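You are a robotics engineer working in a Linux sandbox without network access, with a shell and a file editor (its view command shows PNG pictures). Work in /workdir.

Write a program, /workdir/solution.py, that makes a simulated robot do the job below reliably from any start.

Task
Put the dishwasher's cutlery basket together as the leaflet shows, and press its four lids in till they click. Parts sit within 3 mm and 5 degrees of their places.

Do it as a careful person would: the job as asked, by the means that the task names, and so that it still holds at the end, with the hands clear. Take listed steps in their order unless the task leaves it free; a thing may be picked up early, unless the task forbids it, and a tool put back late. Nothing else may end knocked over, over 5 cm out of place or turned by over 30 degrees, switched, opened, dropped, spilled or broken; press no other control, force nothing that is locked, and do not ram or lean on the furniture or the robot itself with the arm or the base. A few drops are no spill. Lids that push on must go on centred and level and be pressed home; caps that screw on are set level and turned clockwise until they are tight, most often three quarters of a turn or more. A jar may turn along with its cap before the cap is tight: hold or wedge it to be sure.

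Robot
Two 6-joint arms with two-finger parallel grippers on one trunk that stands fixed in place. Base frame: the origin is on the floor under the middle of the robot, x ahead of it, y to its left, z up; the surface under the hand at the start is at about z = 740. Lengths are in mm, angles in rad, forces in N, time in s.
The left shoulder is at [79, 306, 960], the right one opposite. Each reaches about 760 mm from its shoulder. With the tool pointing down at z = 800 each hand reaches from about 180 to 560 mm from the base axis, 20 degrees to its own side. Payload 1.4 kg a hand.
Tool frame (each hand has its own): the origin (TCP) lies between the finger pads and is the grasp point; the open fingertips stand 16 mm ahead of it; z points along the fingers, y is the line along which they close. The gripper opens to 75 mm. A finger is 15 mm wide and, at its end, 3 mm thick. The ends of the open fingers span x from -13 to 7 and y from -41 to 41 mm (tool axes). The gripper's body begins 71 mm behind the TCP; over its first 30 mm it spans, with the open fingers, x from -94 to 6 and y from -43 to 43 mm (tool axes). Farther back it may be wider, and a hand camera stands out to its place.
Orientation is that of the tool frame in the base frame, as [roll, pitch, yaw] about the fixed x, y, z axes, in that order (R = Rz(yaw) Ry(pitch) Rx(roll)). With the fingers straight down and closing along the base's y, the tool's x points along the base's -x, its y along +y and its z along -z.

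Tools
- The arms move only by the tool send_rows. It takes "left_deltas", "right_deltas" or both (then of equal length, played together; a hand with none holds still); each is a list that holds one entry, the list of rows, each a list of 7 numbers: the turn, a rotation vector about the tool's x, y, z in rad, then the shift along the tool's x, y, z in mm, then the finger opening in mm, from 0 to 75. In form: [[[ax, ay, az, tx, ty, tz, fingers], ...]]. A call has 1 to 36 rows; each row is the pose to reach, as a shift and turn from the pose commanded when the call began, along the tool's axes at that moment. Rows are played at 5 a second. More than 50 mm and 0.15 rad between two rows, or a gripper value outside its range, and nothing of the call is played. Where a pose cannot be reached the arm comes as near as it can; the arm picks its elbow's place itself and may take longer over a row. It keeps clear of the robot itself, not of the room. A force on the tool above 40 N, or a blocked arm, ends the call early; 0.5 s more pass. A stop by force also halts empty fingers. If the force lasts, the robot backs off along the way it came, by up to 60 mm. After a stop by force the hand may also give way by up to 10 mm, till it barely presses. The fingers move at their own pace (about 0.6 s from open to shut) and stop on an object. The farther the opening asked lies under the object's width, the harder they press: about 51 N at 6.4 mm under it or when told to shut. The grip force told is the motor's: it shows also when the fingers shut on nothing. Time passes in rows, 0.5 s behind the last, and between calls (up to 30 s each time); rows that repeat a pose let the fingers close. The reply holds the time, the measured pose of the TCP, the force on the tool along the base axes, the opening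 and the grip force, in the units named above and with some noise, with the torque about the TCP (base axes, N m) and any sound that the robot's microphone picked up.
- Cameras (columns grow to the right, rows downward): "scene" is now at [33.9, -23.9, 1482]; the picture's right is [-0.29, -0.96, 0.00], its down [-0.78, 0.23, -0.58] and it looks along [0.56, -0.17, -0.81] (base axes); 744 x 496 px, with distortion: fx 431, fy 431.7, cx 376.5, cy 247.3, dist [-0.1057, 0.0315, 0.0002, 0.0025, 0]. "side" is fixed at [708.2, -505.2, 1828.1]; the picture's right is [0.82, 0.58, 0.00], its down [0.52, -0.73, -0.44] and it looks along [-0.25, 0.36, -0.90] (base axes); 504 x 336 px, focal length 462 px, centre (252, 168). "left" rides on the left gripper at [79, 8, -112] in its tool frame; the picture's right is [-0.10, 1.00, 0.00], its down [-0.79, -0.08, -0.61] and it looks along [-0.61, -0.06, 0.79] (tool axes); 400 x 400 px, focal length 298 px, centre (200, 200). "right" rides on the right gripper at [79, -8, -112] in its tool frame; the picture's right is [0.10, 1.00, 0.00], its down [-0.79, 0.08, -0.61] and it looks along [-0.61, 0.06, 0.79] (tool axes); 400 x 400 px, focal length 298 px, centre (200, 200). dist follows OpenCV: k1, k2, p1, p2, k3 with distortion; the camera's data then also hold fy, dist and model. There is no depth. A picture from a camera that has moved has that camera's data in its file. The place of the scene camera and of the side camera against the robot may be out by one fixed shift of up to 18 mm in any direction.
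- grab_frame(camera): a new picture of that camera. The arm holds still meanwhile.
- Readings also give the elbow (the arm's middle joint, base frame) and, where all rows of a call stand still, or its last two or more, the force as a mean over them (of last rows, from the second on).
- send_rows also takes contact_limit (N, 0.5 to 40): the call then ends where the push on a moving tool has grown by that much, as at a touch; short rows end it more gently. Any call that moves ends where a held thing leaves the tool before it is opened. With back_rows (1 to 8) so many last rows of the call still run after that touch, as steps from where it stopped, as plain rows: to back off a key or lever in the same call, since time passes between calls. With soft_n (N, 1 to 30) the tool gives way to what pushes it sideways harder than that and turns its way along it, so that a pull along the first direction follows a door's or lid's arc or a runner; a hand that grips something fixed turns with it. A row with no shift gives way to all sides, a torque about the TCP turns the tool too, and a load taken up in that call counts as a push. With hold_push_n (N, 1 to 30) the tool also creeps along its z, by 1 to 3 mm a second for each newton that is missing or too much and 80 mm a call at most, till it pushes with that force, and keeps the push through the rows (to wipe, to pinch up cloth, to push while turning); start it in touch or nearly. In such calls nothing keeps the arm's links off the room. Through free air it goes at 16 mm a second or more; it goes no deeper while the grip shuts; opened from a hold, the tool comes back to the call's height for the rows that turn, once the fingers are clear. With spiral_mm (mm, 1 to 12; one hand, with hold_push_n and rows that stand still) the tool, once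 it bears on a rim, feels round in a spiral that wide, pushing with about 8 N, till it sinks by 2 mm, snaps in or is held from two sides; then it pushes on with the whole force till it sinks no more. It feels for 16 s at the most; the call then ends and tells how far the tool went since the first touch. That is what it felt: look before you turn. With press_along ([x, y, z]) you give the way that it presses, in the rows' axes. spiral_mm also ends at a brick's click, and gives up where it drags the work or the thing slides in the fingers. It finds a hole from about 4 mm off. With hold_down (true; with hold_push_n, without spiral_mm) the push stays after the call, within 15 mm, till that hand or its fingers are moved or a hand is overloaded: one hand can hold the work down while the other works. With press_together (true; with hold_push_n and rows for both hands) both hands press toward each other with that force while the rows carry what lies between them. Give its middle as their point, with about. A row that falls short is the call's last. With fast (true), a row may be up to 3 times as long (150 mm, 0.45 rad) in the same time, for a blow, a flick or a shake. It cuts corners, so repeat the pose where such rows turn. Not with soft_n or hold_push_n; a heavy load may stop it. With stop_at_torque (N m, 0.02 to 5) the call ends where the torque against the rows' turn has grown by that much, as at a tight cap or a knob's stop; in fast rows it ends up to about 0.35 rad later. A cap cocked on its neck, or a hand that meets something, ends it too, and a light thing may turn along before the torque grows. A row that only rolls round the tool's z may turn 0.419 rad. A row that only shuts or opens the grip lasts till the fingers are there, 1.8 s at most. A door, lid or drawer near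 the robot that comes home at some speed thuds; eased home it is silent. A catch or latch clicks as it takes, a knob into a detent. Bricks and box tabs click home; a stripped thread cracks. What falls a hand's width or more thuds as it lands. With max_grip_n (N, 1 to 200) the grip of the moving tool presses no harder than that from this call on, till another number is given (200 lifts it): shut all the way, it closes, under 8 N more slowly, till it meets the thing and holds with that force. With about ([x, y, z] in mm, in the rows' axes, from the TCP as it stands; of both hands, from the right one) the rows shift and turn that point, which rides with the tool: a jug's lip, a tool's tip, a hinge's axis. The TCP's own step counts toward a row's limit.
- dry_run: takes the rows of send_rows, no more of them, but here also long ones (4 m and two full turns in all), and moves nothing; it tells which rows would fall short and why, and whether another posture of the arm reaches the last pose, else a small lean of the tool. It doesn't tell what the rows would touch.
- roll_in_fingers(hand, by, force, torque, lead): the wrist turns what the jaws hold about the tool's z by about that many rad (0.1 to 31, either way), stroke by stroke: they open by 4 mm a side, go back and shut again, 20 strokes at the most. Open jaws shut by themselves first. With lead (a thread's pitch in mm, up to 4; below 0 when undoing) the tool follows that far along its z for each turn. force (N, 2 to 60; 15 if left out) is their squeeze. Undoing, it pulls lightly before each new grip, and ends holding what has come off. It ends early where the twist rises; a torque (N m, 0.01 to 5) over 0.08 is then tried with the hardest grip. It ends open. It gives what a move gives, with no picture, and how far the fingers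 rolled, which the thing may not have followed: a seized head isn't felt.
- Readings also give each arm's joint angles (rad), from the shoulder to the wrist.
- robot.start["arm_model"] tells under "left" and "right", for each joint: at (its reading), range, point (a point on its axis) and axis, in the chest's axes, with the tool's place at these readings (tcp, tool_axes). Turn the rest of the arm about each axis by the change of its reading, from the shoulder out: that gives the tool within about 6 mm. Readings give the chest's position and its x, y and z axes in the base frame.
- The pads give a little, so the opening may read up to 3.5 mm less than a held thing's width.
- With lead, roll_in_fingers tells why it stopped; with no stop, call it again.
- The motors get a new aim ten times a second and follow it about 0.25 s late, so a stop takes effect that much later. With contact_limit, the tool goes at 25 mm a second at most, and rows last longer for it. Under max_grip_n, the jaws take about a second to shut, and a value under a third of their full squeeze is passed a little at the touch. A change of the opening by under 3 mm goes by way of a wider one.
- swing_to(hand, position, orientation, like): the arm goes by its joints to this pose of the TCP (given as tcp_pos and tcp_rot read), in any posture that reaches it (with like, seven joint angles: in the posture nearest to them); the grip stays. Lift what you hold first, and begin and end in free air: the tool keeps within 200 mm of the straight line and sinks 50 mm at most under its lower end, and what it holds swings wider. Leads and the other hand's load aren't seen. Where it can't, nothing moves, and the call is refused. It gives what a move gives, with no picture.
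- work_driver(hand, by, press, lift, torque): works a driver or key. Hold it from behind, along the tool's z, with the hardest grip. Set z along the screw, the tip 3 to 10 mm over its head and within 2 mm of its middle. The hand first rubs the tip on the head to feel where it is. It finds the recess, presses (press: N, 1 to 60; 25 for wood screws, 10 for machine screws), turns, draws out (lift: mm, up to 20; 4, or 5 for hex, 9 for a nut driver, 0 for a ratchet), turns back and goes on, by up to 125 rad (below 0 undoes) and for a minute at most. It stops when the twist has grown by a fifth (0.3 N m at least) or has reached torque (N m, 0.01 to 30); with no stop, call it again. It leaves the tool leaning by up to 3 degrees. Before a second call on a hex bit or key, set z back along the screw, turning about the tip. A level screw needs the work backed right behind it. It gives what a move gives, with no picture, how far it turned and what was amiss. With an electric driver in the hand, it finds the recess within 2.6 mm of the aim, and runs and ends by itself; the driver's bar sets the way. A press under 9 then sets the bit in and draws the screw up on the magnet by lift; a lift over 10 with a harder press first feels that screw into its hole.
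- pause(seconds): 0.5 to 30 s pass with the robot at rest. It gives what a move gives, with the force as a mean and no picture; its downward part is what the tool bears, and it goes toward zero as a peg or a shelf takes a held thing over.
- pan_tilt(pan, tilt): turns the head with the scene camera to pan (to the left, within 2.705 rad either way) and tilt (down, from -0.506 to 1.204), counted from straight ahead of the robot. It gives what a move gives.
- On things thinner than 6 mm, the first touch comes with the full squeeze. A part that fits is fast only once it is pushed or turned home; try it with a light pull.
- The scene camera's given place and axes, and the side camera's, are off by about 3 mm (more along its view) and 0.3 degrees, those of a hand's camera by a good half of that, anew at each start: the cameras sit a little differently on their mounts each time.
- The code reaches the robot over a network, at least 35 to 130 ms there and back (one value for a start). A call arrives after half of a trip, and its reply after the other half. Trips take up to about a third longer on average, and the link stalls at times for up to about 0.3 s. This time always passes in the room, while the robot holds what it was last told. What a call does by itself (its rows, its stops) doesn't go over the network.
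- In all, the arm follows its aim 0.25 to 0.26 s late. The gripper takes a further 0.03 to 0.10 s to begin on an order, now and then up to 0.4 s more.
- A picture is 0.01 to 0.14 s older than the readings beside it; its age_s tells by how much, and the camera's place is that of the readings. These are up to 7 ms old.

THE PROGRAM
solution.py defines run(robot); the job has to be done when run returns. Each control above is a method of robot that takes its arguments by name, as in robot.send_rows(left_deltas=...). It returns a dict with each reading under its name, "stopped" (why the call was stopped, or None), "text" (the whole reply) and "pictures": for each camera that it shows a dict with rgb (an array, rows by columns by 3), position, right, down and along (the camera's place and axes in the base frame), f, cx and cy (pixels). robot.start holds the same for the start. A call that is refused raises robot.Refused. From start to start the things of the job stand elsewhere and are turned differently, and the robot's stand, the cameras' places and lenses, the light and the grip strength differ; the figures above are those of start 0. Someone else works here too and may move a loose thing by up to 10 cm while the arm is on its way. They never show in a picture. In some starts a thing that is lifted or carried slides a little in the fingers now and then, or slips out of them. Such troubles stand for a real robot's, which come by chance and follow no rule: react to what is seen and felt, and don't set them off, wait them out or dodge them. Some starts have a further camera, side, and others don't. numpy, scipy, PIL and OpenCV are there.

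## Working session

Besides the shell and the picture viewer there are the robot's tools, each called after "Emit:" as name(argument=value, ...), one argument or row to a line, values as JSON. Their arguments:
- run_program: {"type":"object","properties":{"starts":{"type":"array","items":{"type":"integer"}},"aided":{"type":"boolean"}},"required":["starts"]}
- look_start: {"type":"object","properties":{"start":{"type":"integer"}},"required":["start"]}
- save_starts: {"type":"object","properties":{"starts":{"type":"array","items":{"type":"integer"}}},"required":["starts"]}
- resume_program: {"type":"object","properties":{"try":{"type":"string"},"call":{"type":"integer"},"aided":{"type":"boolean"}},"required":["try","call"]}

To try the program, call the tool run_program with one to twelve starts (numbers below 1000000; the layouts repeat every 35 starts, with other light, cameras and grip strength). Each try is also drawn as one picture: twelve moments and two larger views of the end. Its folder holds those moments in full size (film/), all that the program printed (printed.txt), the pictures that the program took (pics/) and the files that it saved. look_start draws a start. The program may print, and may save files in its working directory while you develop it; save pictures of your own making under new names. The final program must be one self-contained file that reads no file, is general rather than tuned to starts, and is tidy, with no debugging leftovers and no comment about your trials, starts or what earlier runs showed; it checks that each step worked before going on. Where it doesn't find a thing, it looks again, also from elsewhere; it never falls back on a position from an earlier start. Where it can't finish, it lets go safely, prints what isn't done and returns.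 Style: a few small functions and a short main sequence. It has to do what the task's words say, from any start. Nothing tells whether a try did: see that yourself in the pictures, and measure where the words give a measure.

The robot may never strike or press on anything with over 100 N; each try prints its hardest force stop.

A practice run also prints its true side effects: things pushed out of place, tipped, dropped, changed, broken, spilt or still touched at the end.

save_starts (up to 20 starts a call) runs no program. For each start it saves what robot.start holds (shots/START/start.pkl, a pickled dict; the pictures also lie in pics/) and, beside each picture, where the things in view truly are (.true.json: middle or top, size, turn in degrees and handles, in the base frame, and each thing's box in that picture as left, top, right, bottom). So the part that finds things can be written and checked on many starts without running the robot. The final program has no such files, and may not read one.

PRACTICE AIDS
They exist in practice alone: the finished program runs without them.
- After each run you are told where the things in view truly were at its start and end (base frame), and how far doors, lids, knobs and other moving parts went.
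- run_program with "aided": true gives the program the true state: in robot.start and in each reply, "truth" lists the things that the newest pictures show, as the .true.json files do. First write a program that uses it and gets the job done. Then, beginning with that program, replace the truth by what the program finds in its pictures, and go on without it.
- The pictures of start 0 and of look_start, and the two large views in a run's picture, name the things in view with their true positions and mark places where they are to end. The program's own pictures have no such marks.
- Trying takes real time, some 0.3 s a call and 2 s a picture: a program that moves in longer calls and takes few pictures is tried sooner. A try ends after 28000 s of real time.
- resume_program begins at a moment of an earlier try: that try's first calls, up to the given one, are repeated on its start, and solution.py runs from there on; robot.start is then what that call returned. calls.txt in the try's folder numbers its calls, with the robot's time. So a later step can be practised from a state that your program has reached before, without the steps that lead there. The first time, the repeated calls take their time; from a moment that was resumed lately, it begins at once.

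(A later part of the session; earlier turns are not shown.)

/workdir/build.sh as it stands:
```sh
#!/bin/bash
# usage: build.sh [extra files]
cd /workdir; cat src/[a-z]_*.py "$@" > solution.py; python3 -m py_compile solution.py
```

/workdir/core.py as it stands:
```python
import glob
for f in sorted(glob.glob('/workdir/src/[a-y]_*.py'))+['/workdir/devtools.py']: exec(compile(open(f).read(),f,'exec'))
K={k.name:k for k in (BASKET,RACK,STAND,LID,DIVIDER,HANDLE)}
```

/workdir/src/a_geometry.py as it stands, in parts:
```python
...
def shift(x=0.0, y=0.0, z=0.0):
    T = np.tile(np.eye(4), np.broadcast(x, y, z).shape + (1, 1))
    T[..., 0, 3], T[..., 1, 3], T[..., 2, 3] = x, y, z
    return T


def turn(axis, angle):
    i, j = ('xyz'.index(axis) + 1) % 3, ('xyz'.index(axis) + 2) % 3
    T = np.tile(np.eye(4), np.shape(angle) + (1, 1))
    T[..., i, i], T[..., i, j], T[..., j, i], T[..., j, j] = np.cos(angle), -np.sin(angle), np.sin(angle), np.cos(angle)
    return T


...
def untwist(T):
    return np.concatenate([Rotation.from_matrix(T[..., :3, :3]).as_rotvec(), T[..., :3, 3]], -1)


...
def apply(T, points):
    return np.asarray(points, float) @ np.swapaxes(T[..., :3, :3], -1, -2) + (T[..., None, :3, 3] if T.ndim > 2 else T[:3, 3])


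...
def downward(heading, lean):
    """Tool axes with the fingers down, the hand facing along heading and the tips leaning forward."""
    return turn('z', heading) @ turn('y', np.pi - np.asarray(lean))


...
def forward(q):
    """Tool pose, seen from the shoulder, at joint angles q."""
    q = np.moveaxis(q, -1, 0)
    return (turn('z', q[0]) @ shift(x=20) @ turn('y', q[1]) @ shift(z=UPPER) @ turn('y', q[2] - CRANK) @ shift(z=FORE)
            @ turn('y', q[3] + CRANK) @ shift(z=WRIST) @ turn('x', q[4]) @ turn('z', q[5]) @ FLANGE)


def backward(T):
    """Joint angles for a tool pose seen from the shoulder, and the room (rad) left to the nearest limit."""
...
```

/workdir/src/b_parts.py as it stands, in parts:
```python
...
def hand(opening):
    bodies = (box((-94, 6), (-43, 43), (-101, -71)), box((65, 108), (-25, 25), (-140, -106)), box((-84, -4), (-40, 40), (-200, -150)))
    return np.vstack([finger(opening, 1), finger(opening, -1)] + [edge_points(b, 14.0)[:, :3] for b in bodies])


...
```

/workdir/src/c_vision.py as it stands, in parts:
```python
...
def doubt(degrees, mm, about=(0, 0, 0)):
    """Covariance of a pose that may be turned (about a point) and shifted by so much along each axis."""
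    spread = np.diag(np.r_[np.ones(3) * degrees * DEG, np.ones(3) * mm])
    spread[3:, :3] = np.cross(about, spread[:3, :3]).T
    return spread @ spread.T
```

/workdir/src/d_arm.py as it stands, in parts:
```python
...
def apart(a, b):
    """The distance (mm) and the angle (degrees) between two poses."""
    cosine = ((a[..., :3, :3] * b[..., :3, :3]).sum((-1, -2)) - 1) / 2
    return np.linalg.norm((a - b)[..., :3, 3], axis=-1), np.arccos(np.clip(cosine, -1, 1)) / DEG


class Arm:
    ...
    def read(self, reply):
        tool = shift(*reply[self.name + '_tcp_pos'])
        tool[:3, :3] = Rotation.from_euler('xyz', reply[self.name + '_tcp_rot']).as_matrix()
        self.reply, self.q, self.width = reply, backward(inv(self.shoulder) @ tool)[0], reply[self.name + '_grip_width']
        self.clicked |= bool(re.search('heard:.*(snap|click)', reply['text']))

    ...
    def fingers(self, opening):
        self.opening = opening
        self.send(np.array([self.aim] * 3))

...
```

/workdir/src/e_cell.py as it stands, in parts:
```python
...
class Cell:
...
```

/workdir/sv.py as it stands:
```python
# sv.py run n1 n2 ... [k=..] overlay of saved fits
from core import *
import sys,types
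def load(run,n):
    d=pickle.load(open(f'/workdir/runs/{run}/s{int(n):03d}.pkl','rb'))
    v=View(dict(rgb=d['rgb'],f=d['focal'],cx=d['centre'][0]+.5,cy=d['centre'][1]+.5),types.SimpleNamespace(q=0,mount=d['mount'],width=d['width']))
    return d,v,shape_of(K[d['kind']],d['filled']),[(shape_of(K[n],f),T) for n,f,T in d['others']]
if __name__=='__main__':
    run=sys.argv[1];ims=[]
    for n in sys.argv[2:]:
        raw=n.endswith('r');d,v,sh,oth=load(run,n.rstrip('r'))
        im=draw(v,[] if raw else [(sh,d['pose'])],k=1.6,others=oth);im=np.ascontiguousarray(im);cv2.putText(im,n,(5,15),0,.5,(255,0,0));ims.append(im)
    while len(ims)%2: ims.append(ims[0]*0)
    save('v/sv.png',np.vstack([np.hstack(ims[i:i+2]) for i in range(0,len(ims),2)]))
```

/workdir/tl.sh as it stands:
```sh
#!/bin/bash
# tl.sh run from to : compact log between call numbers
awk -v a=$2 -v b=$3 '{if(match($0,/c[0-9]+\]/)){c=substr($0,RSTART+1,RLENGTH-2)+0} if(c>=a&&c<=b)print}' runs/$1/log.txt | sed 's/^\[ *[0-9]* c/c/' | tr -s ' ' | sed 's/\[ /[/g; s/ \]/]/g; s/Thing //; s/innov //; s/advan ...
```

View /workdir/v/sv.png

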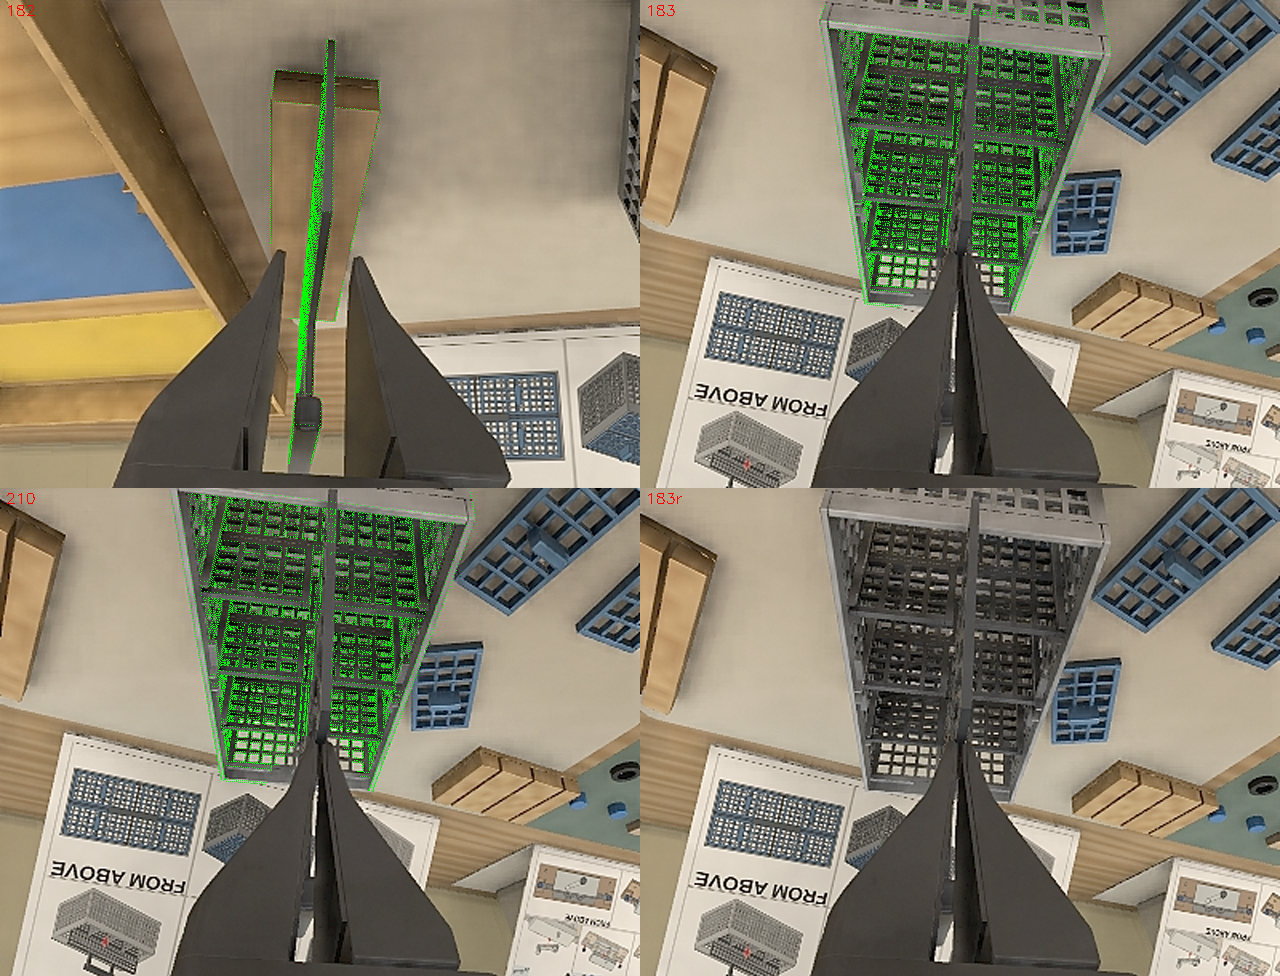

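```bash
cd /workdir && grep -n "TROUBLE\|=====\|plan\|aside\|drag\|found\|!!" runs/025_start33/log.txt | sed 's/^[0-9]*:\[ *[0-9]* c/c/' | tr -s ' ' | cut -c1-140 | head -90
```

```text
c9] found lid [197.3 211.6 740. ] [ 0. 0. 74.6] 14 0.51
c9] found lid [239.1 23.9 740. ] [ 0. 0. 165.9] 8 0.43
c18] found lid [ 221.5 -212.3 740. ] [ 0. 0. 38.1] 18 0.66
c18] found lid [219.5 -94. 740. ] [ 0. -0. 40.7] 13 0.57
c18] found basket [439.1 -49.8 740. ] [ 0. 0. 62.3] 34 0.22
c18] found rack [319.8 201.2 740. ] [ 0. -0. 163.7] 19 0.69
c18] found stand [ 399.1 -227.9 740. ] [ -0. -0. 171.8] 25 1.15
c18] plan left divider 2 [280.1 171.1 826.5] [-180. 25. 163.4] room 0.47
c53] ===== done divider 0
c56] plan left divider 1 [293. 209.7 826.5] [180. 25. 163.5] room 0.45
c88] ===== done divider 1
c91] plan left divider 0 [304.7 248.7 826.5] [180. 25. 163.4] room 0.45
c123] ===== done divider 2
c126] plan right handle 0 [ 319.5 -214.1 837. ] [180. 20. 171.7] room 0.66
c160] ===== done handle 3
c163] plan left lid None [239.7 35.5 766.4] [-180. 21. 73.2] room 0.81
c182] TROUBLE the basket is not where it was
c188] found basket [440.6 -37.2 740. ] [ 0. 0. 64.6] 25 0.22
c196] TROUBLE the basket is not where it was
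c202] found basket [441.7 -38.3 740. ] [ 0. 0. 64.6] 25 0.22
c210] TROUBLE the basket is not where it was
c216] found basket [441. -37.6 740. ] [ 0. 0. 64.9] 25 0.22
c224] TROUBLE the basket is not where it was
c230] found basket [441.6 -38. 740. ] [ 0. -0. 64.8] 26 0.23
c233] !! None ["left hand out of reach, approached as far as the arm can: row 3 (row 3: the arm would meet the robot's body; short by 11.0 m
c234] !! None ["left hand out of reach, approached as far as the arm can: row 1 (row 1: the arm would meet the robot's body; short by 9.0 mm
c235] !! None ["left hand out of reach, approached as far as the arm can: row 1 (row 1: the arm would meet the robot's body; short by 9.0 mm
c236] !! None ["left hand out of reach, approached as far as the arm can: row 1 (row 1: the arm would meet the robot's body; short by 7.0 mm
c236] aside [199. 21.1 740. ] [ 0. 0. -90.] [199.2 21.4 773.9] [ -0. -0.1 -90.1]
c239] TROUBLE the lid is not where it was
c286] TROUBLE the lid was not found
c305] found lid [196.9 23.4 740. ] [-0. 0. 89.4] 7 0.31
c314] plan right lid None [236.8 -91.3 766.4] [-180. 21. -50.7] room 0.61
c338] !! None ['heard: snap']
c339] ===== done lid 6
c342] plan right lid None [ 236.5 -210. 766.4] [-180. 21. -53.6] room 0.22
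c350] !! None ["right hand out of reach, approached as far as the arm can: row 3 (row 3: the arm would meet the robot's body; short by 3.0 m
c350] TROUBLE the lid is not where it was
c356] found lid [ 236.5 -211.3 740. ] [-0. 0. 36.5] 9 0.44
c359] plan right lid None [ 236.5 -210.9 766.4] [-180. 21. -53.5] room 0.21
c366] !! None ["right hand out of reach, approached as far as the arm can: row 3 (row 3: the arm would meet the robot's body; short by 4.0 m
c366] TROUBLE the lid is not where it was
c372] found lid [ 236.4 -211.1 740. ] [-0. 0. 36.5] 9 0.45
c375] plan right lid None [ 236.6 -210.7 766.4] [-180. 21. -53.5] room 0.21
c382] !! None ["right hand out of reach, approached as far as the arm can: row 3 (row 3: the arm would meet the robot's body; short by 5.0 m
c382] TROUBLE the lid is not where it was
c388] found lid [ 236.4 -210.6 740. ] [-0. 0. 36.4] 9 0.46
c391] plan right lid None [ 236.4 -210.5 766.4] [180. 21. -53.6] room 0.21
c397] !! None ["right hand out of reach, approached as far as the arm can: row 3 (row 3: the arm would meet the robot's body; short by 4.0 m
c397] TROUBLE the lid is not where it was
c403] found lid [ 236.5 -210.6 740. ] [-0. 0. 36.3] 9 0.46
c406] plan right lid None [ 236.5 -210.3 766.4] [-180. 21. -53.7] room 0.21
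c411] !! None ["right hand out of reach, approached as far as the arm can: row 4 (row 4: the arm would meet the robot's body; short by 7.0 m
c411] TROUBLE the lid is not where it was
c417] found lid [ 236.5 -210.4 740. ] [-0. 0. 36.3] 9 0.46
c420] plan right lid None [ 236.5 -210.5 766.4] [180. 21. -53.7] room 0.21
c426] !! None ["right hand out of reach, approached as far as the arm can: row 3 (row 3: the arm would meet the robot's body; short by 4.0 m
c426] TROUBLE the lid is not where it was
c432] found lid [ 236.5 -210.5 740. ] [-0. 0. 36.4] 9 0.46
c435] plan right lid None [ 236.7 -210.5 766.4] [-180. 21. -53.6] room 0.21
c440] !! None ["right hand out of reach, approached as far as the arm can: row 3 (row 3: the arm would meet the robot's body; short by 4.0 m
c440] TROUBLE the lid is not where it was
c446] found lid [ 236.6 -210.6 740. ] [-0. 0. 36.3] 9 0.46
c449] plan right lid None [ 236.6 -210.3 766.4] [-180. 21. -53.6] room 0.21
c455] !! None ["right hand out of reach, approached as far as the arm can: row 4 (row 4: the arm would meet the robot's body; short by 6.0 m
c455] TROUBLE the lid is not where it was
c461] found lid [ 236.7 -210.5 740. ] [-0. 0. 36.5] 9 0.46
c464] plan right lid None [ 236.5 -210.3 766.4] [180. 21. -53.5] room 0.21
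c471] !! None ["right hand out of reach, approached as far as the arm can: row 3 (row 3: the arm would meet the robot's body; short by 3.0 m
c471] TROUBLE the lid is not where it was
```

```bash
cd /workdir && ./tl.sh 025_start33 160 198 130 | head -70; grep -h "robot's body" runs/*/log.txt | sed 's/.*\(left\|right\) hand out/\1/' | cut -c1-260 | sort | uniq -c | sort -rn | head -5; grep -l "robot's body" runs/*/log.txt
```

```text
c160] p 0.2 short 0.6 err [0.14 0.33 -0.03 -0.86 0.4 -0.01] z 4.1
c160] ===== done handle 3
c163] see#126 right basket s 70.3 q 0.37 [0.15 -0.41 -0.14 -0.2 0.03 1.1]
c163] plan left lid None [239.7 35.5 766.4] [-180. 21. 73.2] room 0.81
c163] travel right [260. -400. 1000.] [180. 0. 180.] spare 0.0
c164] travel left [239.7 35.5 866.4] [-180. 21. 73.2] spare 22.7
c166] see#127 left lid s 55.2 q 0.77 [0.65 0.05 -0.11 1.49 -0.45 1.63]
c170] see#130 left lid s 56.6 q 0.76 [0.33 -0.09 0.1 -0.36 -0.71 -0.2]
c173] grasp lid miss [-0.06 0.14 0.04 -0.23 0.37 -0.65] after [-0.07 0.02 0.04 -0.59 0.89 -0.59] width 5.8
c174] travel left [493.6 -6.7 912.] [-176.4 29. 155.7] spare 0.0
c176] see#133 left basket s 39.6 q 0.34 [0.26 -0.47 0.6 4.63 1.36 -4.48]
c176] see#134 left Load lid s 43.5 q 0.63 [0.97 -0.03 0. 0.04 0.02 -0.08]
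c176] see#135 left Load lid s 43.3 q 0.63 [0.98 -0.02 0. 0.04 0.02 -0.08]
c176] gauge [0.01 -0.94 -0.01 0.43 -0.01 -0.07] width 5.8
c181] see#138 left basket s 48.1 q 0.22 [0.35 0.3 -0.2 -2.95 1.03 0.94]
c181] RETRY
c182] TROUBLE the basket is not where it was
c183] travel left [260. 400. 1000.] [180. 0. 180.] spare 58.3
c184] travel right [333.4 -102.9 975.8] [-180. 10. -145.6] spare 57.9
c186] travel right [270.9 -158.4 975.8] [180. 10. -148.] spare 26.1
c188] see#143 right rack s 20.6 q 1.35 [0.14 -0.17 0.25 3.19 1.62 -1.42]
c188] see#146 right lid s 14.3 q 0.61 [-0.18 -0.28 -0.12 4.34 -3.06 1.18]
c188] see#149 right rack s 17.9 q 1.18 [0.11 -0.13 -0.12 -0.38 1.5 -2.36]
c188] see#152 right stand s 26.3 q 1.3 [-0.05 -0.17 -0.1 0.28 0.75 -0.7]
c188] see#155 right basket s 24.8 q 0.22 [0.5 0.09 -1.34 8.12 2.01 0.18]
c188] found basket [440.6 -37.2 740.] [0. 0. 64.6] 25 0.22
c188] see#162 right basket s 25.4 q 0.22 [0.45 0.07 -0.01 -0.24 0.46 0.32]
c188] travel left [493.7 -3.3 912.] [-176.5 28.1 156.1] spare -1.3
c190] see#163 left basket s 38.5 q 0.32 [0.4 -0.14 -0.45 -4.62 0.43 -0.62]
c190] see#164 left Load lid s 45.2 q 0.66 [-0.14 0.01 -0.09 -0.15 0.06 -0.19]
c190] see#165 left Load lid s 45.4 q 0.66 [-0.06 0.02 -0.12 -0.16 0.04 -0.17]
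c190] see#166 left Load lid s 44.6 q 0.65 [0.07 0.03 -0.08 -0.14 -0. -0.01]
c190] see#167 left Load lid s 45.3 q 0.66 [-0.13 0.02 -0.12 -0.16 0.06 -0.21]
c190] gauge [-0.01 -0.89 0.03 0.42 0.03 0.12] width 5.8
c195] see#168 left basket s 48.9 q 0.22 [-0.61 -0.14 0.23 0.42 -0.06 1.22]
c195] RETRY
c196] TROUBLE the basket is not where it was
c197] travel left [260. 400. 1000.] [180. 0. 180.] spare 58.3
c198] travel right [334.7 -101.3 975.8] [-180. 10. -145.5] spare 28.3
      4 right of reach, approached as far as the arm can: row 3 (row 3: the arm would meet the robot's body; short by 4.0 mm and 0.0 rad)"]
      2 right of reach, approached as far as the arm can: row 3 (row 3: the arm would meet the robot's body; short by 3.0 mm and 0.0 rad)"]
      2 left of reach, approached as far as the arm can: row 1 (row 1: the arm would meet the robot's body; short by 9.0 mm and 0.0 rad)"]
      1 right of reach, approached as far as the arm can: row 8 (row 8: the arm would meet the robot's body; short by 2.0 mm and 0.122 rad)"]
      1 right of reach, approached as far as the arm can: row 4 (row 4: the arm would meet the robot's body; short by 7.0 mm and 0.0 rad)"]
runs/024_start11/log.txt
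runs/024_start12/log.txt
runs/025_start19/log.txt
runs/025_start33/log.txt
```

```bash
cd /workdir && python3 sv.py 025_start33 138 138r 133 155
```

```text
(no output)
```

View /workdir/v/sv.png

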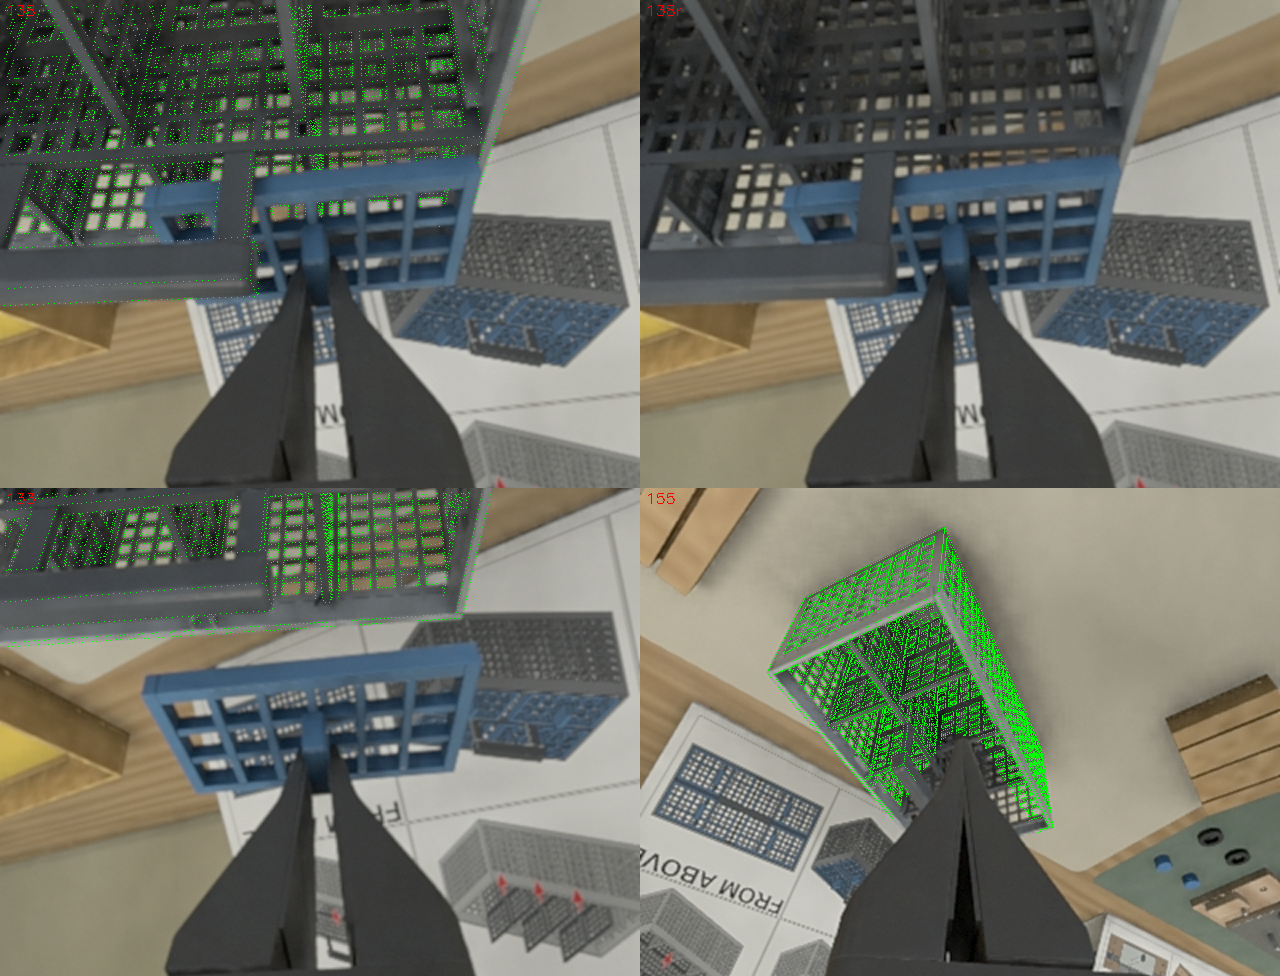

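```bash
cd /workdir && nproc && cat core.py && cat > t22.py <<'E'
# true vs false quality for near basket views
from sv import *
import glob,re,multiprocessing as mp
def items():
    out=[]
    for f in sorted(glob.glob('runs/02[45]_*/log.txt')):
        run=f.split('/')[1]
        for m in re.finditer(r'see#(\d+) \w+ Thing (\w+) s ([\d.-]+) q ([\d.-]+)',open(f).read()):
            out.append((run,int(m[1]),m[2],float(m[3]),float(m[4])))
    return out
def job(a):
    run,n,kind,s,q=a
    d,v,sh,oth=load(run,n)
    rng=np.random.default_rng(n);r=rng.uniform(12,70);t=rng.uniform(0,6.3)
    g=d['pose']@shift(r*np.cos(t),r*np.sin(t))@turn('z',rng.normal()*5*DEG)
    fs=[fit(v,sh,g,doubt(.8,3),oth,seed) for seed in range(3)]
    f=max(fs,key=lambda f:f.score)
    return run,n,apart(v.mount,d['pose'])[0],len(d['filled']),s,q,f.score,f.quality,apart(f.pose,d['pose'])[0]
if __name__=='__main__':
    it=[a for a in items() if a[2]=='basket' and a[3]>15]
    print(len(it)); it=it[::4]
    with mp.Pool(8) as p: R=p.map(job,it)
    pickle.dump(R,open('v/t22.pkl','wb'))
    A=np.array([r[2:] for r in R])
    for name,m in (('near',A[:,0]<=330),('far',A[:,0]>330)):
      for fl,mm in (('0-3',A[:,1]<4),('4+',A[:,1]>=4)):
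        B=A[m&mm];F=B[B[:,6]>4]
        print(name,fl,len(B),'true s',np.percentile(B[:,2],[0,2,10,50]),'q',np.percentile(B[:,3],[0,2,10,50]),'| false s',np.percentile(F[:,4],[50,90,98,100]),'q',np.percentile(F[:,5],[50,90,98,100]))
E
OMP_NUM_THREADS=1 OPENBLAS_NUM_THREADS=1 python3 t22.py
```

```text
2
import glob
for f in sorted(glob.glob('/workdir/src/[a-y]_*.py'))+['/workdir/devtools.py']: exec(compile(open(f).read(),f,'exec'))
K={k.name:k for k in (BASKET,RACK,STAND,LID,DIVIDER,HANDLE)}
1110
near 0-3 76 true s [39.5  43.8  58.45 89.2 ] q [0.25 0.28 0.29 0.39] | false s [ 7.49 21.23 49.67 86.44] q [0.04 0.08 0.18 0.24]
near 4+ 75 true s [40.4 44.7 48.1 81.1] q [0.21 0.21 0.22 0.41] | false s [ 7.99 28.47 46.17 63.45] q [0.04 0.13 0.2  0.26]
far 0-3 113 true s [15.1 15.3 18.3 31.1] q [0.1  0.18 0.22 0.27] | false s [ 2.63 11.42 17.21 20.72] q [0.02 0.08 0.11 0.14]
far 4+ 14 true s [15.6  16.3  18.87 29.25] q [0.21 0.21 0.22 0.25] | false s [ 2.21  5.53 10.31 11.93] q [0.02 0.05 0.1  0.11]
```

```bash
cd /workdir && cat > exp6.py <<'E'
def run(robot):
    cell = Cell(robot); out=[]
    for arm in cell.arms:
        start = arm.shoulder @ forward(arm.q)
        for y in (-60, 30, 120, 210):
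            for yaw in range(0, 360, 30):
                for lean in (-20, -5, 13, 21, 30):
                    R = downward(yaw*DEG, lean*DEG)
                    poses = np.array([shift(330, y*arm.side, 860) @ R] + [shift(x, y*arm.side, 766) @ R for x in range(320, 149, -10)])
                    room = backward(inv(arm.shoulder) @ poses)[1]
                    if room[:12].min() < .02: continue
                    rows = [[*map(float, r), 24.0] for r in untwist(inv(start) @ poses)]
                    try: t = robot.dry_run(**{arm.name+'_deltas': [rows]})['text']
                    except robot.Refused as e: t = 'REFUSED ' + str(e)
                    out.append((arm.name, y, yaw, lean, poses, room, t))
    pickle.dump(out, open('dry.pkl', 'wb'))
    print(len(out)); print(out[0][-1]); print(out[50][-1])
E
./build.sh devtools.py exp6.py
```

```text
(no output)
```

Emit:
run_program(
  starts=[33],
)

```text
start 33: the program ran to its end; ended at 37 s after 278 calls; force stops 0; side effects: none; picture: runs/026_start33/film.png
truly, at the start (base frame, mm): dishwasher cutlery basket middle [445.0, -48.0, 787.0], turned 62.0 degrees; basket divider middle [331.0, 235.0, 787.0], turned -17.0 degrees; basket divider middle [320.0, 196.0, 787.0], turned -17.0 degrees; basket divider middle [308.0, 158.0, 787.0], turned -17.0 degrees; basket handle middle [395.0, -230.0, 813.0], turned -9.0 degrees; slotted basket lid middle [205.0, 223.0, 751.0], turned 71.0 degrees; slotted basket lid middle [238.0, 33.0, 751.0], turned 162.0 degrees; slotted basket lid middle [233.0, -96.0, 751.0], turned 38.0 degrees; slotted basket lid middle [231.0, -214.0, 751.0], turned 36.0 degrees; handle stand middle [395.0, -230.0, 751.0], turned -9.0 degrees; divider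 stand middle [320.0, 196.0, 751.0], turned -17.0 degrees; bamboo linen tray middle [400.0, -455.0, 762.0], turned -90.0 degrees; spacer ring middle [400.0, 303.0, 744.0], turned -90.0 degrees; track shoe middle [460.0, 303.0, 746.0], turned -90.0 degrees; toothed window arm middle [308.0, 380.0, 746.0], turned -93.0 degrees; toothed window arm middle [224.0, 380.0, 746.0], turned -88.0 degrees
truly, at the end (base frame, mm): dishwasher cutlery basket middle [445.0, -48.0, 787.0], turned 62.0 degrees; basket divider middle [331.0, 235.0, 787.0], turned -17.0 degrees; basket divider middle [320.0, 196.0, 787.0], turned -17.0 degrees; basket divider middle [308.0, 158.0, 787.0], turned -17.0 degrees; basket handle middle [395.0, -230.0, 813.0], turned -9.0 degrees; slotted basket lid middle [205.0, 223.0, 751.0], turned 71.0 degrees; slotted basket lid middle [238.0, 33.0, 751.0], turned 162.0 degrees; slotted basket lid middle [233.0, -96.0, 751.0], turned 38.0 degrees; slotted basket lid middle [231.0, -214.0, 751.0], turned 36.0 degrees; handle stand middle [395.0, -230.0, 751.0], turned -9.0 degrees; divider stand middle [320.0, 196.0, 751.0], turned -17.0 degrees; bamboo linen tray middle [400.0, -455.0, 762.0], turned -90.0 degrees; spacer ring middle [400.0, 303.0, 744.0], turned -90.0 degrees; track shoe middle [460.0, 303.0, 746.0], turned -90.0 degrees; toothed window arm middle [308.0, 380.0, 746.0], turned -93.0 degrees; toothed window arm middle [224.0, 380.0, 746.0], turned -88.0 degrees
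278
left hand would fall short: row 18, 19 (row 18: the arm would meet the robot's body; short by 9.0 mm and 0.0 rad; no clear posture reaches the last pose from here)
left hand would fall short: row 10, 11, 12, 13, 14, 15, 16, 17, 18, 19 (row 10: the arm would meet the robot's body; short by 12.0 mm and 0.0 rad; no clear posture reaches the last pose from here)
```

```bash
cd /workdir && cat > t23.py <<'E'
from core import *
out=pickle.load(open('runs/026_start33/dry.pkl','rb'))
rows=[]
for name,y,yaw,lean,poses,room,t in out:
    m=re.search(r"row (\d+): the arm would meet the robot's body; short by ([\d.]+) mm and ([\d.]+)",t)
    if not m: rows.append((name,y,yaw,lean,None,t[:90])); continue
    i=int(m[1])-1
    if i<2: rows.append((name,y,yaw,lean,None,t[:90])); continue
    P=shift(float(m[2]))@poses[i]
    rows.append((name,y,yaw,lean,P,gap(apply(P,hand(24.0)),BODY.solids),float(m[3])))
pickle.dump([r for r in rows if r[4] is not None],open('v/t23.pkl','wb'))
for name in('left','right'):
  for y in (-60,120):
    print(name,y)
    for yaw in range(0,360,30):
        s=' '.join(f"{r[3]:3d}:{r[4][0,3]:4.0f}({r[5]:3.0f})" if r[4] is not None else f"{r[3]:3d}:    -    " for r in rows if r[:3]==(name,y,yaw))
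        if s: print(f'  {yaw:3d}',s)
print(collections.Counter(re.sub(r'[\d.,]+ ?','',r[5]) for r in rows if r[4] is None))
E
python3 t23.py
```

```text
left -60
    0  -5: 169(  5)  13: 286(  0)  21: 304(  0)  30: 314(  0)
   30 -20: 187( 13)  -5: 197( 15)  13: 275(  0)  21:    -      30:    -    
   60 -20: 211( 26)
  210 -20:    -      -5:    -      13: 263( 19)  21: 254( 23)  30: 241( 26)
  240  -5:    -      13: 258( 26)  21: 252( 27)  30: 245( 30)
  270  -5:    -      13: 228( 27)  21: 228( 27)  30: 228( 27)
  300  13: 229(  0)  21: 235(  0)  30: 240(  0)
  330  -5:    -      13: 270(  0)  21: 285(  0)  30: 294(  0)
left 120
    0 -20: 162(  0)  -5: 169(  5)  13: 286(  0)  21: 304(  0)  30: 314(  0)
   30 -20: 187( 13)  -5: 197( 15)  13: 275(  0)  21: 294(  0)  30: 302(  0)
   60 -20: 211( 26)  -5: 218( 17)  13: 240(  0)  21: 252(  0)
  210 -20: 291(  8)  -5: 281( 14)  13: 263( 19)
  240 -20: 274( 19)  -5: 268( 22)  13: 258( 26)  21: 252( 27)  30: 244( 29)
  270 -20: 228( 27)  -5: 228( 27)  13: 228( 27)  21: 228( 27)  30: 228( 27)
  300 -20: 213( 28)  -5: 219( 17)  13: 228(  0)  21: 234(  0)  30: 240(  0)
  330 -20: 187( 13)  -5: 197( 15)  13: 269(  0)  21: 285(  0)  30: 294(  0)
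right -60
    0  -5:    -      13:    -      21:    -      30:    -    
   30  -5:    -      13:    -      21:    -      30:    -    
   60  13:    -      21:    -      30:    -    
   90  -5:    -      13:    -      21:    -      30:    -    
  120  -5:    -      13:    -      21:    -      30:    -    
  150 -20:    -      -5:    -      13:    -      21:    -      30:    -    
  300 -20:    -    
  330 -20:    -      -5:    -      13:    -      21:    -      30:    -    
right 120
    0 -20: 162(  0)  -5: 169(  5)  13: 286(  0)  21: 304(  0)  30: 314(  0)
   30 -20: 187( 13)  -5: 197( 15)  13: 270(  0)  21: 285(  0)  30: 294(  0)
   60 -20:    -      -5: 220( 18)  13: 228(  0)  21: 235(  0)  30: 240(  0)
   90 -20:    -      -5:    -      13: 228( 27)  21: 228( 27)  30: 228( 27)
  120 -20:    -      -5:    -      13: 258( 26)  21: 252( 27)  30: 244( 29)
  150 -20:    -      -5:    -      13: 263( 19)
  300 -20: 211( 26)  -5: 218( 17)  13: 240(  0)  21: 252(  0)
  330 -20: 187( 13)  -5: 197( 15)  13: 275(  0)  21: 294(  0)  30: 302(  0)
Counter({'right hand would fall short: row ': 66, 'left hand would fall short: row ': 5, 'left hand would fall short: row (': 1, 'left hand would fall short: row (row : the arm would meet the ot': 1, 'right hand would fall short: row (row : t': 1, 'right hand would fall short: row (row : the arm would meet the other ': 1})
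```

```bash
cd /workdir && cat > t24.py <<'E'
from core import *
from scipy.optimize import least_squares
R=pickle.load(open('v/t23.pkl','rb'))
seen=set();D=[]
for r in R:
    yaw=r[2] if r[0]=='left' else (360-r[2])%360
    if r[1]<200 and (yaw,r[3]) not in seen and r[0]=='left' and r[5]>0: seen.add((yaw,r[3]));D.append(r)
P=np.array([r[4] for r in D])
def sd(pts,b):
    c=b.mean(0);h=(b[1]-b[0])/2;d=np.abs(pts-c)-h
    return (np.linalg.norm(np.maximum(d,0),axis=-1)+np.minimum(d.max(-1),0)).min(-1)
def pts(b):
    t=np.linspace(0,1,30)[:,None];c=np.array(list(itertools.product(*b.T)))
    return np.vstack([c[i]+t*(c[j]-c[i]) for i in range(8) for j in range(i) if bin(i^j).count('1')==1])
def res(p):
    x0,x1,w,z1=p
    return sd(apply(P,pts(box((x0,x1),(-w,w),(-160,z1)))),BEAM[0])
s=least_squares(res,[-100,10,65,-75],loss='soft_l1');print(s.x)
for r,e in zip(D,s.fun): print(r[2],r[3],round(r[4][0,3]),round(e,1),end=' | ')
print()
for r in R:
    if r[1]==210 and r[0]=='left': print(r[2],r[3],round(r[4][0,3]),round(r[5]),end=' | ')
E
python3 t24.py
```

```text
[-91.84   9.13  68.93 -44.92]
0 -5 169 5.8 | 30 -20 187 0.4 | 30 -5 197 0.0 | 60 -20 211 -3.3 | 210 13 263 1.8 | 210 21 254 1.2 | 210 30 241 -0.9 | 240 13 258 0.6 | 240 21 252 -0.5 | 240 30 245 -1.2 | 270 13 228 1.1 | 270 21 228 1.1 | 270 30 228 1.1 | 60 -5 218 -2.3 | 210 -20 292 -10.8 | 210 -5 281 1.4 | 240 -20 274 -8.1 | 240 -5 268 0.0 | 270 -20 228 1.1 | 270 -5 228 1.1 | 300 -5 219 -1.3 | 330 -5 197 0.0 | 300 -20 213 -1.3 | 330 -20 187 0.4 | 
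0 -20 161 0 | 0 -5 174 10 | 0 13 286 0 | 0 21 304 0 | 0 30 315 0 | 30 -20 186 12 | 30 -5 196 15 | 30 13 275 0 | 30 21 294 0 | 30 30 302 0 | 60 -20 211 26 | 60 -5 217 17 | 60 13 240 0 | 60 21 252 0 | 60 30 258 0 | 90 -20 228 27 | 90 -5 228 27 | 210 -20 291 8 | 240 -20 274 19 | 240 -5 268 22 | 240 13 258 26 | 240 21 251 26 | 240 30 244 29 | 270 -20 228 27 | 270 -5 228 27 | 270 13 228 27 | 270 21 228 27 | 270 30 228 27 | 300 -20 213 28 | 300 -5 219 17 | 300 13 228 0 | 300 21 234 0 | 300 30 240 0 | 330 -20 187 9 | 330 -5 197 0 | 330 13 269 0 | 330 21 285 0 | 
```

```bash
cd /workdir && cat > exp6.py <<'E'
def run(robot):
    cell = Cell(robot); out=[]
    arm=cell.arms[0]
    for op in (24.0,42.0):
        arm.fingers(op); arm.fingers(op)
        start = arm.shoulder @ forward(arm.aim)
        for y,z in ((100,766),(100,790)):
            for yaw in (0,30,60,210,225,240,255,270,300,330):
                for lean in (-20, -5, 5, 13, 21, 30):
                    R = downward(yaw*DEG, lean*DEG)
                    poses = np.array([shift(330, y*arm.side, 860) @ R] + [shift(x, y*arm.side, z) @ R for x in range(320, 149, -10)])
                    room = backward(inv(arm.shoulder) @ poses)[1]
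                    if room[:12].min() < .02: continue
                    rows = [[*map(float, r), op] for r in untwist(inv(start) @ poses)]
                    try: t = robot.dry_run(**{arm.name+'_deltas': [rows]})['text']
                    except robot.Refused as e: t = 'REFUSED ' + str(e)
                    out.append((op, z, yaw, lean, poses, room, t))
    pickle.dump(out, open('dry.pkl', 'wb'))
E
./build.sh devtools.py exp6.py
```

```text
(no output)
```

Emit:
run_program(
  starts=[33],
)

```text
start 33: the program ran to its end; ended at 36 s after 232 calls; force stops 0; side effects: none; picture: runs/027_start33/film.png
truly, at the start (base frame, mm): dishwasher cutlery basket middle [445.0, -48.0, 787.0], turned 62.0 degrees; basket divider middle [331.0, 235.0, 787.0], turned -17.0 degrees; basket divider middle [320.0, 196.0, 787.0], turned -17.0 degrees; basket divider middle [308.0, 158.0, 787.0], turned -17.0 degrees; basket handle middle [395.0, -230.0, 813.0], turned -9.0 degrees; slotted basket lid middle [205.0, 223.0, 751.0], turned 71.0 degrees; slotted basket lid middle [238.0, 33.0, 751.0], turned 162.0 degrees; slotted basket lid middle [233.0, -96.0, 751.0], turned 38.0 degrees; slotted basket lid middle [231.0, -214.0, 751.0], turned 36.0 degrees; handle stand middle [395.0, -230.0, 751.0], turned -9.0 degrees; divider stand middle [320.0, 196.0, 751.0], turned -17.0 degrees; bamboo linen tray middle [400.0, -455.0, 762.0], turned -90.0 degrees; spacer ring middle [400.0, 303.0, 744.0], turned -90.0 degrees; track shoe middle [460.0, 303.0, 746.0], turned -90.0 degrees; toothed window arm middle [308.0, 380.0, 746.0], turned -93.0 degrees; toothed window arm middle [224.0, 380.0, 746.0], turned -88.0 degrees
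truly, at the end (base frame, mm): dishwasher cutlery basket middle [445.0, -48.0, 787.0], turned 62.0 degrees; basket divider middle [331.0, 235.0, 787.0], turned -17.0 degrees; basket divider middle [320.0, 196.0, 787.0], turned -17.0 degrees; basket divider middle [308.0, 158.0, 787.0], turned -17.0 degrees; basket handle middle [395.0, -230.0, 813.0], turned -9.0 degrees; slotted basket lid middle [205.0, 223.0, 751.0], turned 71.0 degrees; slotted basket lid middle [238.0, 33.0, 751.0], turned 162.0 degrees; slotted basket lid middle [233.0, -96.0, 751.0], turned 38.0 degrees; slotted basket lid middle [231.0, -214.0, 751.0], turned 36.0 degrees; handle stand middle [395.0, -230.0, 751.0], turned -9.0 degrees; divider stand middle [320.0, 196.0, 751.0], turned -17.0 degrees; bamboo linen tray middle [400.0, -455.0, 762.0], turned -90.0 degrees; spacer ring middle [400.0, 303.0, 744.0], turned -90.0 degrees; track shoe middle [460.0, 303.0, 746.0], turned -90.0 degrees; toothed window arm middle [308.0, 380.0, 746.0], turned -93.0 degrees; toothed window arm middle [224.0, 380.0, 746.0], turned -88.0 degrees
```

```bash
cd /workdir && cat > t23.py <<'E'
from core import *
out=pickle.load(open('runs/027_start33/dry.pkl','rb'))
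rows=[]
for name,y,yaw,lean,poses,room,t in out:
    m=re.search(r"row (\d+): the arm would meet the robot's body; short by ([\d.]+) mm and ([\d.]+)",t)
    if not m or int(m[1])<3: continue
    P=shift(float(m[2]))@poses[int(m[1])-1]
    rows.append((name,y,yaw,lean,P,gap(apply(P,hand(name)),BODY.solids),float(m[3])))
pickle.dump(rows,open('v/t23.pkl','wb'))
for name in(24,42):
  for y in (766,790):
    print(name,y)
    for yaw in range(0,360,15):
        s=' '.join(f"{r[3]:3d}:{r[4][0,3]:4.0f}({r[5]:3.0f})" for r in rows if r[:3]==(name,y,yaw))
        if s: print(f'  {yaw:3d}',s)
E
python3 t23.py
```

```text
24 766
    0 -20: 161(  0)  -5: 168(  4)   5: 178(  0)  13: 286(  0)  21: 304(  0)  30: 314(  0)
   30 -20: 174(  0)  -5: 184(  5)   5: 194(  0)  13: 275(  0)  21: 294(  0)  30: 302(  0)
   60 -20: 190(  5)  -5: 199(  4)   5: 205(  0)  13: 240(  0)  21: 252(  0)
  210 -20: 280(  0)  -5: 269(  2)   5: 259(  4)  13: 251(  7)
  225 -20: 272(  0)  -5: 261(  1)   5: 252(  2)  13: 245(  4)  21: 238(  8)  30: 227( 11)
  240 -20: 256(  1)  -5: 249(  3)   5: 242(  3)  13: 236(  4)  21: 231(  7)  30: 222(  9)
  255 -20: 235(  4)  -5: 230(  4)   5: 227(  5)  13: 224(  5)  21: 217(  4)  30: 214(  8)
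  270 -20: 207(  6)  -5: 207(  6)   5: 207(  6)  13: 207(  6)  21: 202(  1)  30: 202(  1)
  300 -20: 191(  6)  -5: 198(  3)   5: 203(  0)  13: 225(  0)  21: 234(  0)  30: 240(  0)
  330 -20: 174(  0)  -5: 185(  6)   5: 194(  0)  13: 269(  0)  21: 285(  0)  30: 294(  0)
24 790
    0 -20: 170(  2)  -5: 171(  7)   5: 177(  7)  13: 187(  6)  21: 289(  0)  30: 314(  0)
   30 -20: 178(  4)  -5: 184(  7)   5: 192(  4)  13: 201(  2)  21: 275(  0)  30: 302(  0)
   60 -20: 190(  6)  -5: 197(  6)   5: 202(  4)  13: 206(  2)  21: 235(  0)
  210 -20: 280(  0)  -5: 269(  3)   5: 259(  9)  13: 244(  8)
  225 -20: 272(  0)  -5: 261(  2)   5: 252(  8)  13: 238(  6)  21: 224(  5)  30: 211(  3)
  240 -20: 256(  1)  -5: 249(  4)   5: 240(  7)  13: 229(  6)  21: 219(  5)  30: 209(  4)
  255 -20: 235(  4)  -5: 230(  4)   5: 222(  7)  13: 216(  6)  21: 209(  4)  30: 204(  4)
  270 -20: 207(  6)  -5: 207(  6)   5: 202(  1)  13: 202(  1)  21: 202(  1)  30: 202(  1)
  300 -20: 191(  7)  -5: 198(  6)   5: 203(  4)  13: 206(  2)  21: 226(  0)  30: 240(  0)
  330 -20: 178(  4)  -5: 185(  8)   5: 194(  5)  13: 201(  2)  21: 271(  0)  30: 294(  0)
42 766
    0 -20: 161(  0)  -5: 168(  4)   5: 178(  0)  13: 286(  0)  21: 304(  0)  30: 314(  0)
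   30 -20: 179(  0)  -5: 188(  7)   5: 197(  0)  13: 275(  0)  21: 294(  0)  30: 302(  0)
   60 -20: 198(  7)  -5: 204(  6)   5: 209(  0)  13: 240(  0)  21: 252(  0)
  210 -20: 284(  1)  -5: 272(  5)   5: 263(  8)  13: 255( 11)
  225 -20: 275(  2)  -5: 267(  7)   5: 259(  9)  13: 251( 10)  21: 244( 12)  30: 234( 12)
  240 -20: 260(  5)  -5: 254(  8)   5: 247(  8)  13: 244( 11)  21: 237(  9)  30: 231( 10)
  255 -20: 239(  8)  -5: 235(  9)   5: 231(  7)  13: 230(  9)  21: 226(  8)  30: 222(  8)
  270 -20: 212(  7)  -5: 211(  6)   5: 211(  6)  13: 211(  6)  21: 211(  6)  30: 211(  6)
  300 -20: 199(  8)  -5: 205(  7)   5: 210(  0)  13: 225(  0)  21: 234(  0)  30: 240(  0)
  330 -20: 179(  0)  -5: 189(  8)   5: 199(  0)  13: 269(  0)  21: 285(  0)  30: 294(  0)
42 790
    0 -20: 170(  2)  -5: 171(  7)   5: 177(  7)  13: 187(  6)  21: 289(  0)  30: 314(  0)
   30 -20: 183(  4)  -5: 188(  7)   5: 197(  7)  13: 206(  7)  21: 275(  0)  30: 302(  0)
   60 -20: 198(  7)  -5: 204(  6)   5: 209(  6)  13: 214(  7)  21: 235(  0)
  210 -20: 284(  1)  -5: 272(  6)   5: 263( 12)  13: 247(  7)
  225 -20: 275(  2)  -5: 266(  7)   5: 259( 12)  13: 244(  6)  21: 230(  4)  30: 218(  4)
  240 -20: 260(  5)  -5: 254(  9)   5: 247(  9)  13: 237(  6)  21: 227(  5)  30: 216(  3)
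  255 -20: 237(  6)  -5: 235(  9)   5: 231(  7)  13: 225(  6)  21: 217(  4)  30: 213(  5)
  270 -20: 212(  7)  -5: 211(  6)   5: 211(  6)  13: 211(  6)  21: 211(  6)  30: 211(  6)
  300 -20: 199(  8)  -5: 205(  7)   5: 210(  7)  13: 214(  7)  21: 226(  0)  30: 240(  0)
  330 -20: 183(  4)  -5: 189(  8)   5: 199(  9)  13: 206(  7)  21: 271(  0)  30: 294(  0)
```

```bash
cd /workdir && cat > ev.sh <<'E'
#!/bin/bash
# ev.sh run : notable events
grep "TROUBLE\|=====\|aside\|drag\|RETRY\|!! [^N]\|out of reach\|thud\|Traceback\|Error" runs/$1/log.txt | sed 's/^\[ *[0-9]* c/c/' | tr -s ' ' | sed 's/\[ /[/g; s/ \]/]/g; s/===== done //; s/ 740.\] \[-\?0. -\?0./;/g; s/hand out of reach, approached as far as the arm can//; s/TROUBLE the/T/' | cut -c1-${2:-90} | tr '\n' '|'; echo
E
chmod +x ev.sh; for n in 1 19 20 23 24; do echo "== $n"; ./ev.sh 025_start$n; done
```

```text
== 1
c18] drag right [426.1 -88.3; 34.5] -> [430. -85.; 0.] lids 0 ease [0.24]|c20] T basket is not where it was|c64] divider 2|c100] divider 1|c139] divider 0|c176] handle 3|c194] aside [222.9 154.4; 0.] [223.3 153.8 740.3] [-0.2 0.2 -0.]|c215] RETRY|c216] T basket is not where it was|c236] lid 6|c263] lid 7|c283] aside [222.9 34.4; -120.] [222.3 34.7 742.1] [-0.1 -0.2 -119.7]|c300] aside [212.9 -85.6; 0.] [212.1 -87.5 740.2] [-0.2 0.2 -0.]|c329] lid 4|c356] lid 5|
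== 19
c18] drag right [416.8 -141.6; 2.7] -> [400. -115.; 15.] lids 0 ease [0.19]|c66] divider 2|c102] divider 1|c140] divider 0|c178] handle 3|c209] lid 6|c236] lid 7|c263] lid 4|c280] !! None ["left : row 4 (row 4: the arm would meet the robot's body; short by 6.0 mm |c280] aside [246. -9.9; -150.] [245.6 -9. 743.9] [-0. -0. -150.1]|c308] lid 5|
== 20
c18] drag left [481.1 -84.1; 137.1] -> [445. -70.; 75.] lids 0 ease [0.21]|c47] T basket is not where it was|c79] divider 1|c82] drag right [492.9 -95.1; 76.] -> [445. -70.; 75.] lids 0 ease [0.21]|c133] divider 0|c170] divider 2|c207] handle 3|c233] lid 4|c259] lid 7|c287] lid 6|c303] aside [305.5 -210.4; -30.] [305. -210.8 740.1] [0.1 -0. -30.]|c327] lid 5|
== 23
c18] drag right [515.8 -121.1; -4.] -> [415. -130.; 30.] lids 1 ease [0.2]|c20] T lid is not where it was|c31] drag right [515.9 -122.1; -4.1] -> [430. -130.; 30.] lids 0 ease [0.16]|c79] divider 2|c116] divider 1|c150] divider 0|c184] handle 3|c213] RETRY|c228] lid 6|c256] lid 7|c282] lid 4|c299] aside [287.9 -266.3; 90.] [289.2 -266.3 742.6] [0.1 -0.1 89.8]|c324] lid 5|
== 24
c18] drag right [614.6 -18.; 19.8] -> [460. -25.; 75.] lids 3 ease [0.22]|c32] aside [414.9 165.4; 180.] [416.1 164.5 740.8] [0.2 0.1 180.]|c37] T lid is not where it was|c47] drag right [615.2 -18.; 19.8] -> [445. -25.; 75.] lids 2 ease [0.31]|c62] aside [554.9 305.4; 180.] [557.1 305.5 739.] [-0.2 0.3 -180.]|c80] aside [644.9 285.4; -90.] [646. 284.9 739.9] [0.2 0.1 -90.1]|c134] divider 0|c172] divider 1|c211] divider 2|c242] RETRY|c267] handle 3|c299] lid 6|c326] lid 7|c354] lid 5|c370] aside [424.9 175.4; -30.] [426.2 175. 740.9] [-0.2 -0.1 -29.8]|c398] RETRY|c403] aside [414.9 175.4; 180.] [415.8 174.7 739.3] [-0. -0.1 -180.]|c422] aside [414.9 205.4; -60.] [415.6 204.8 742.] [0.4 -0.2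 -60.1]|c439] aside [414.9 155.4; 0.] [415.8 155. 739.6] [-0. -0.2 0.1]|c467] lid 4|
```

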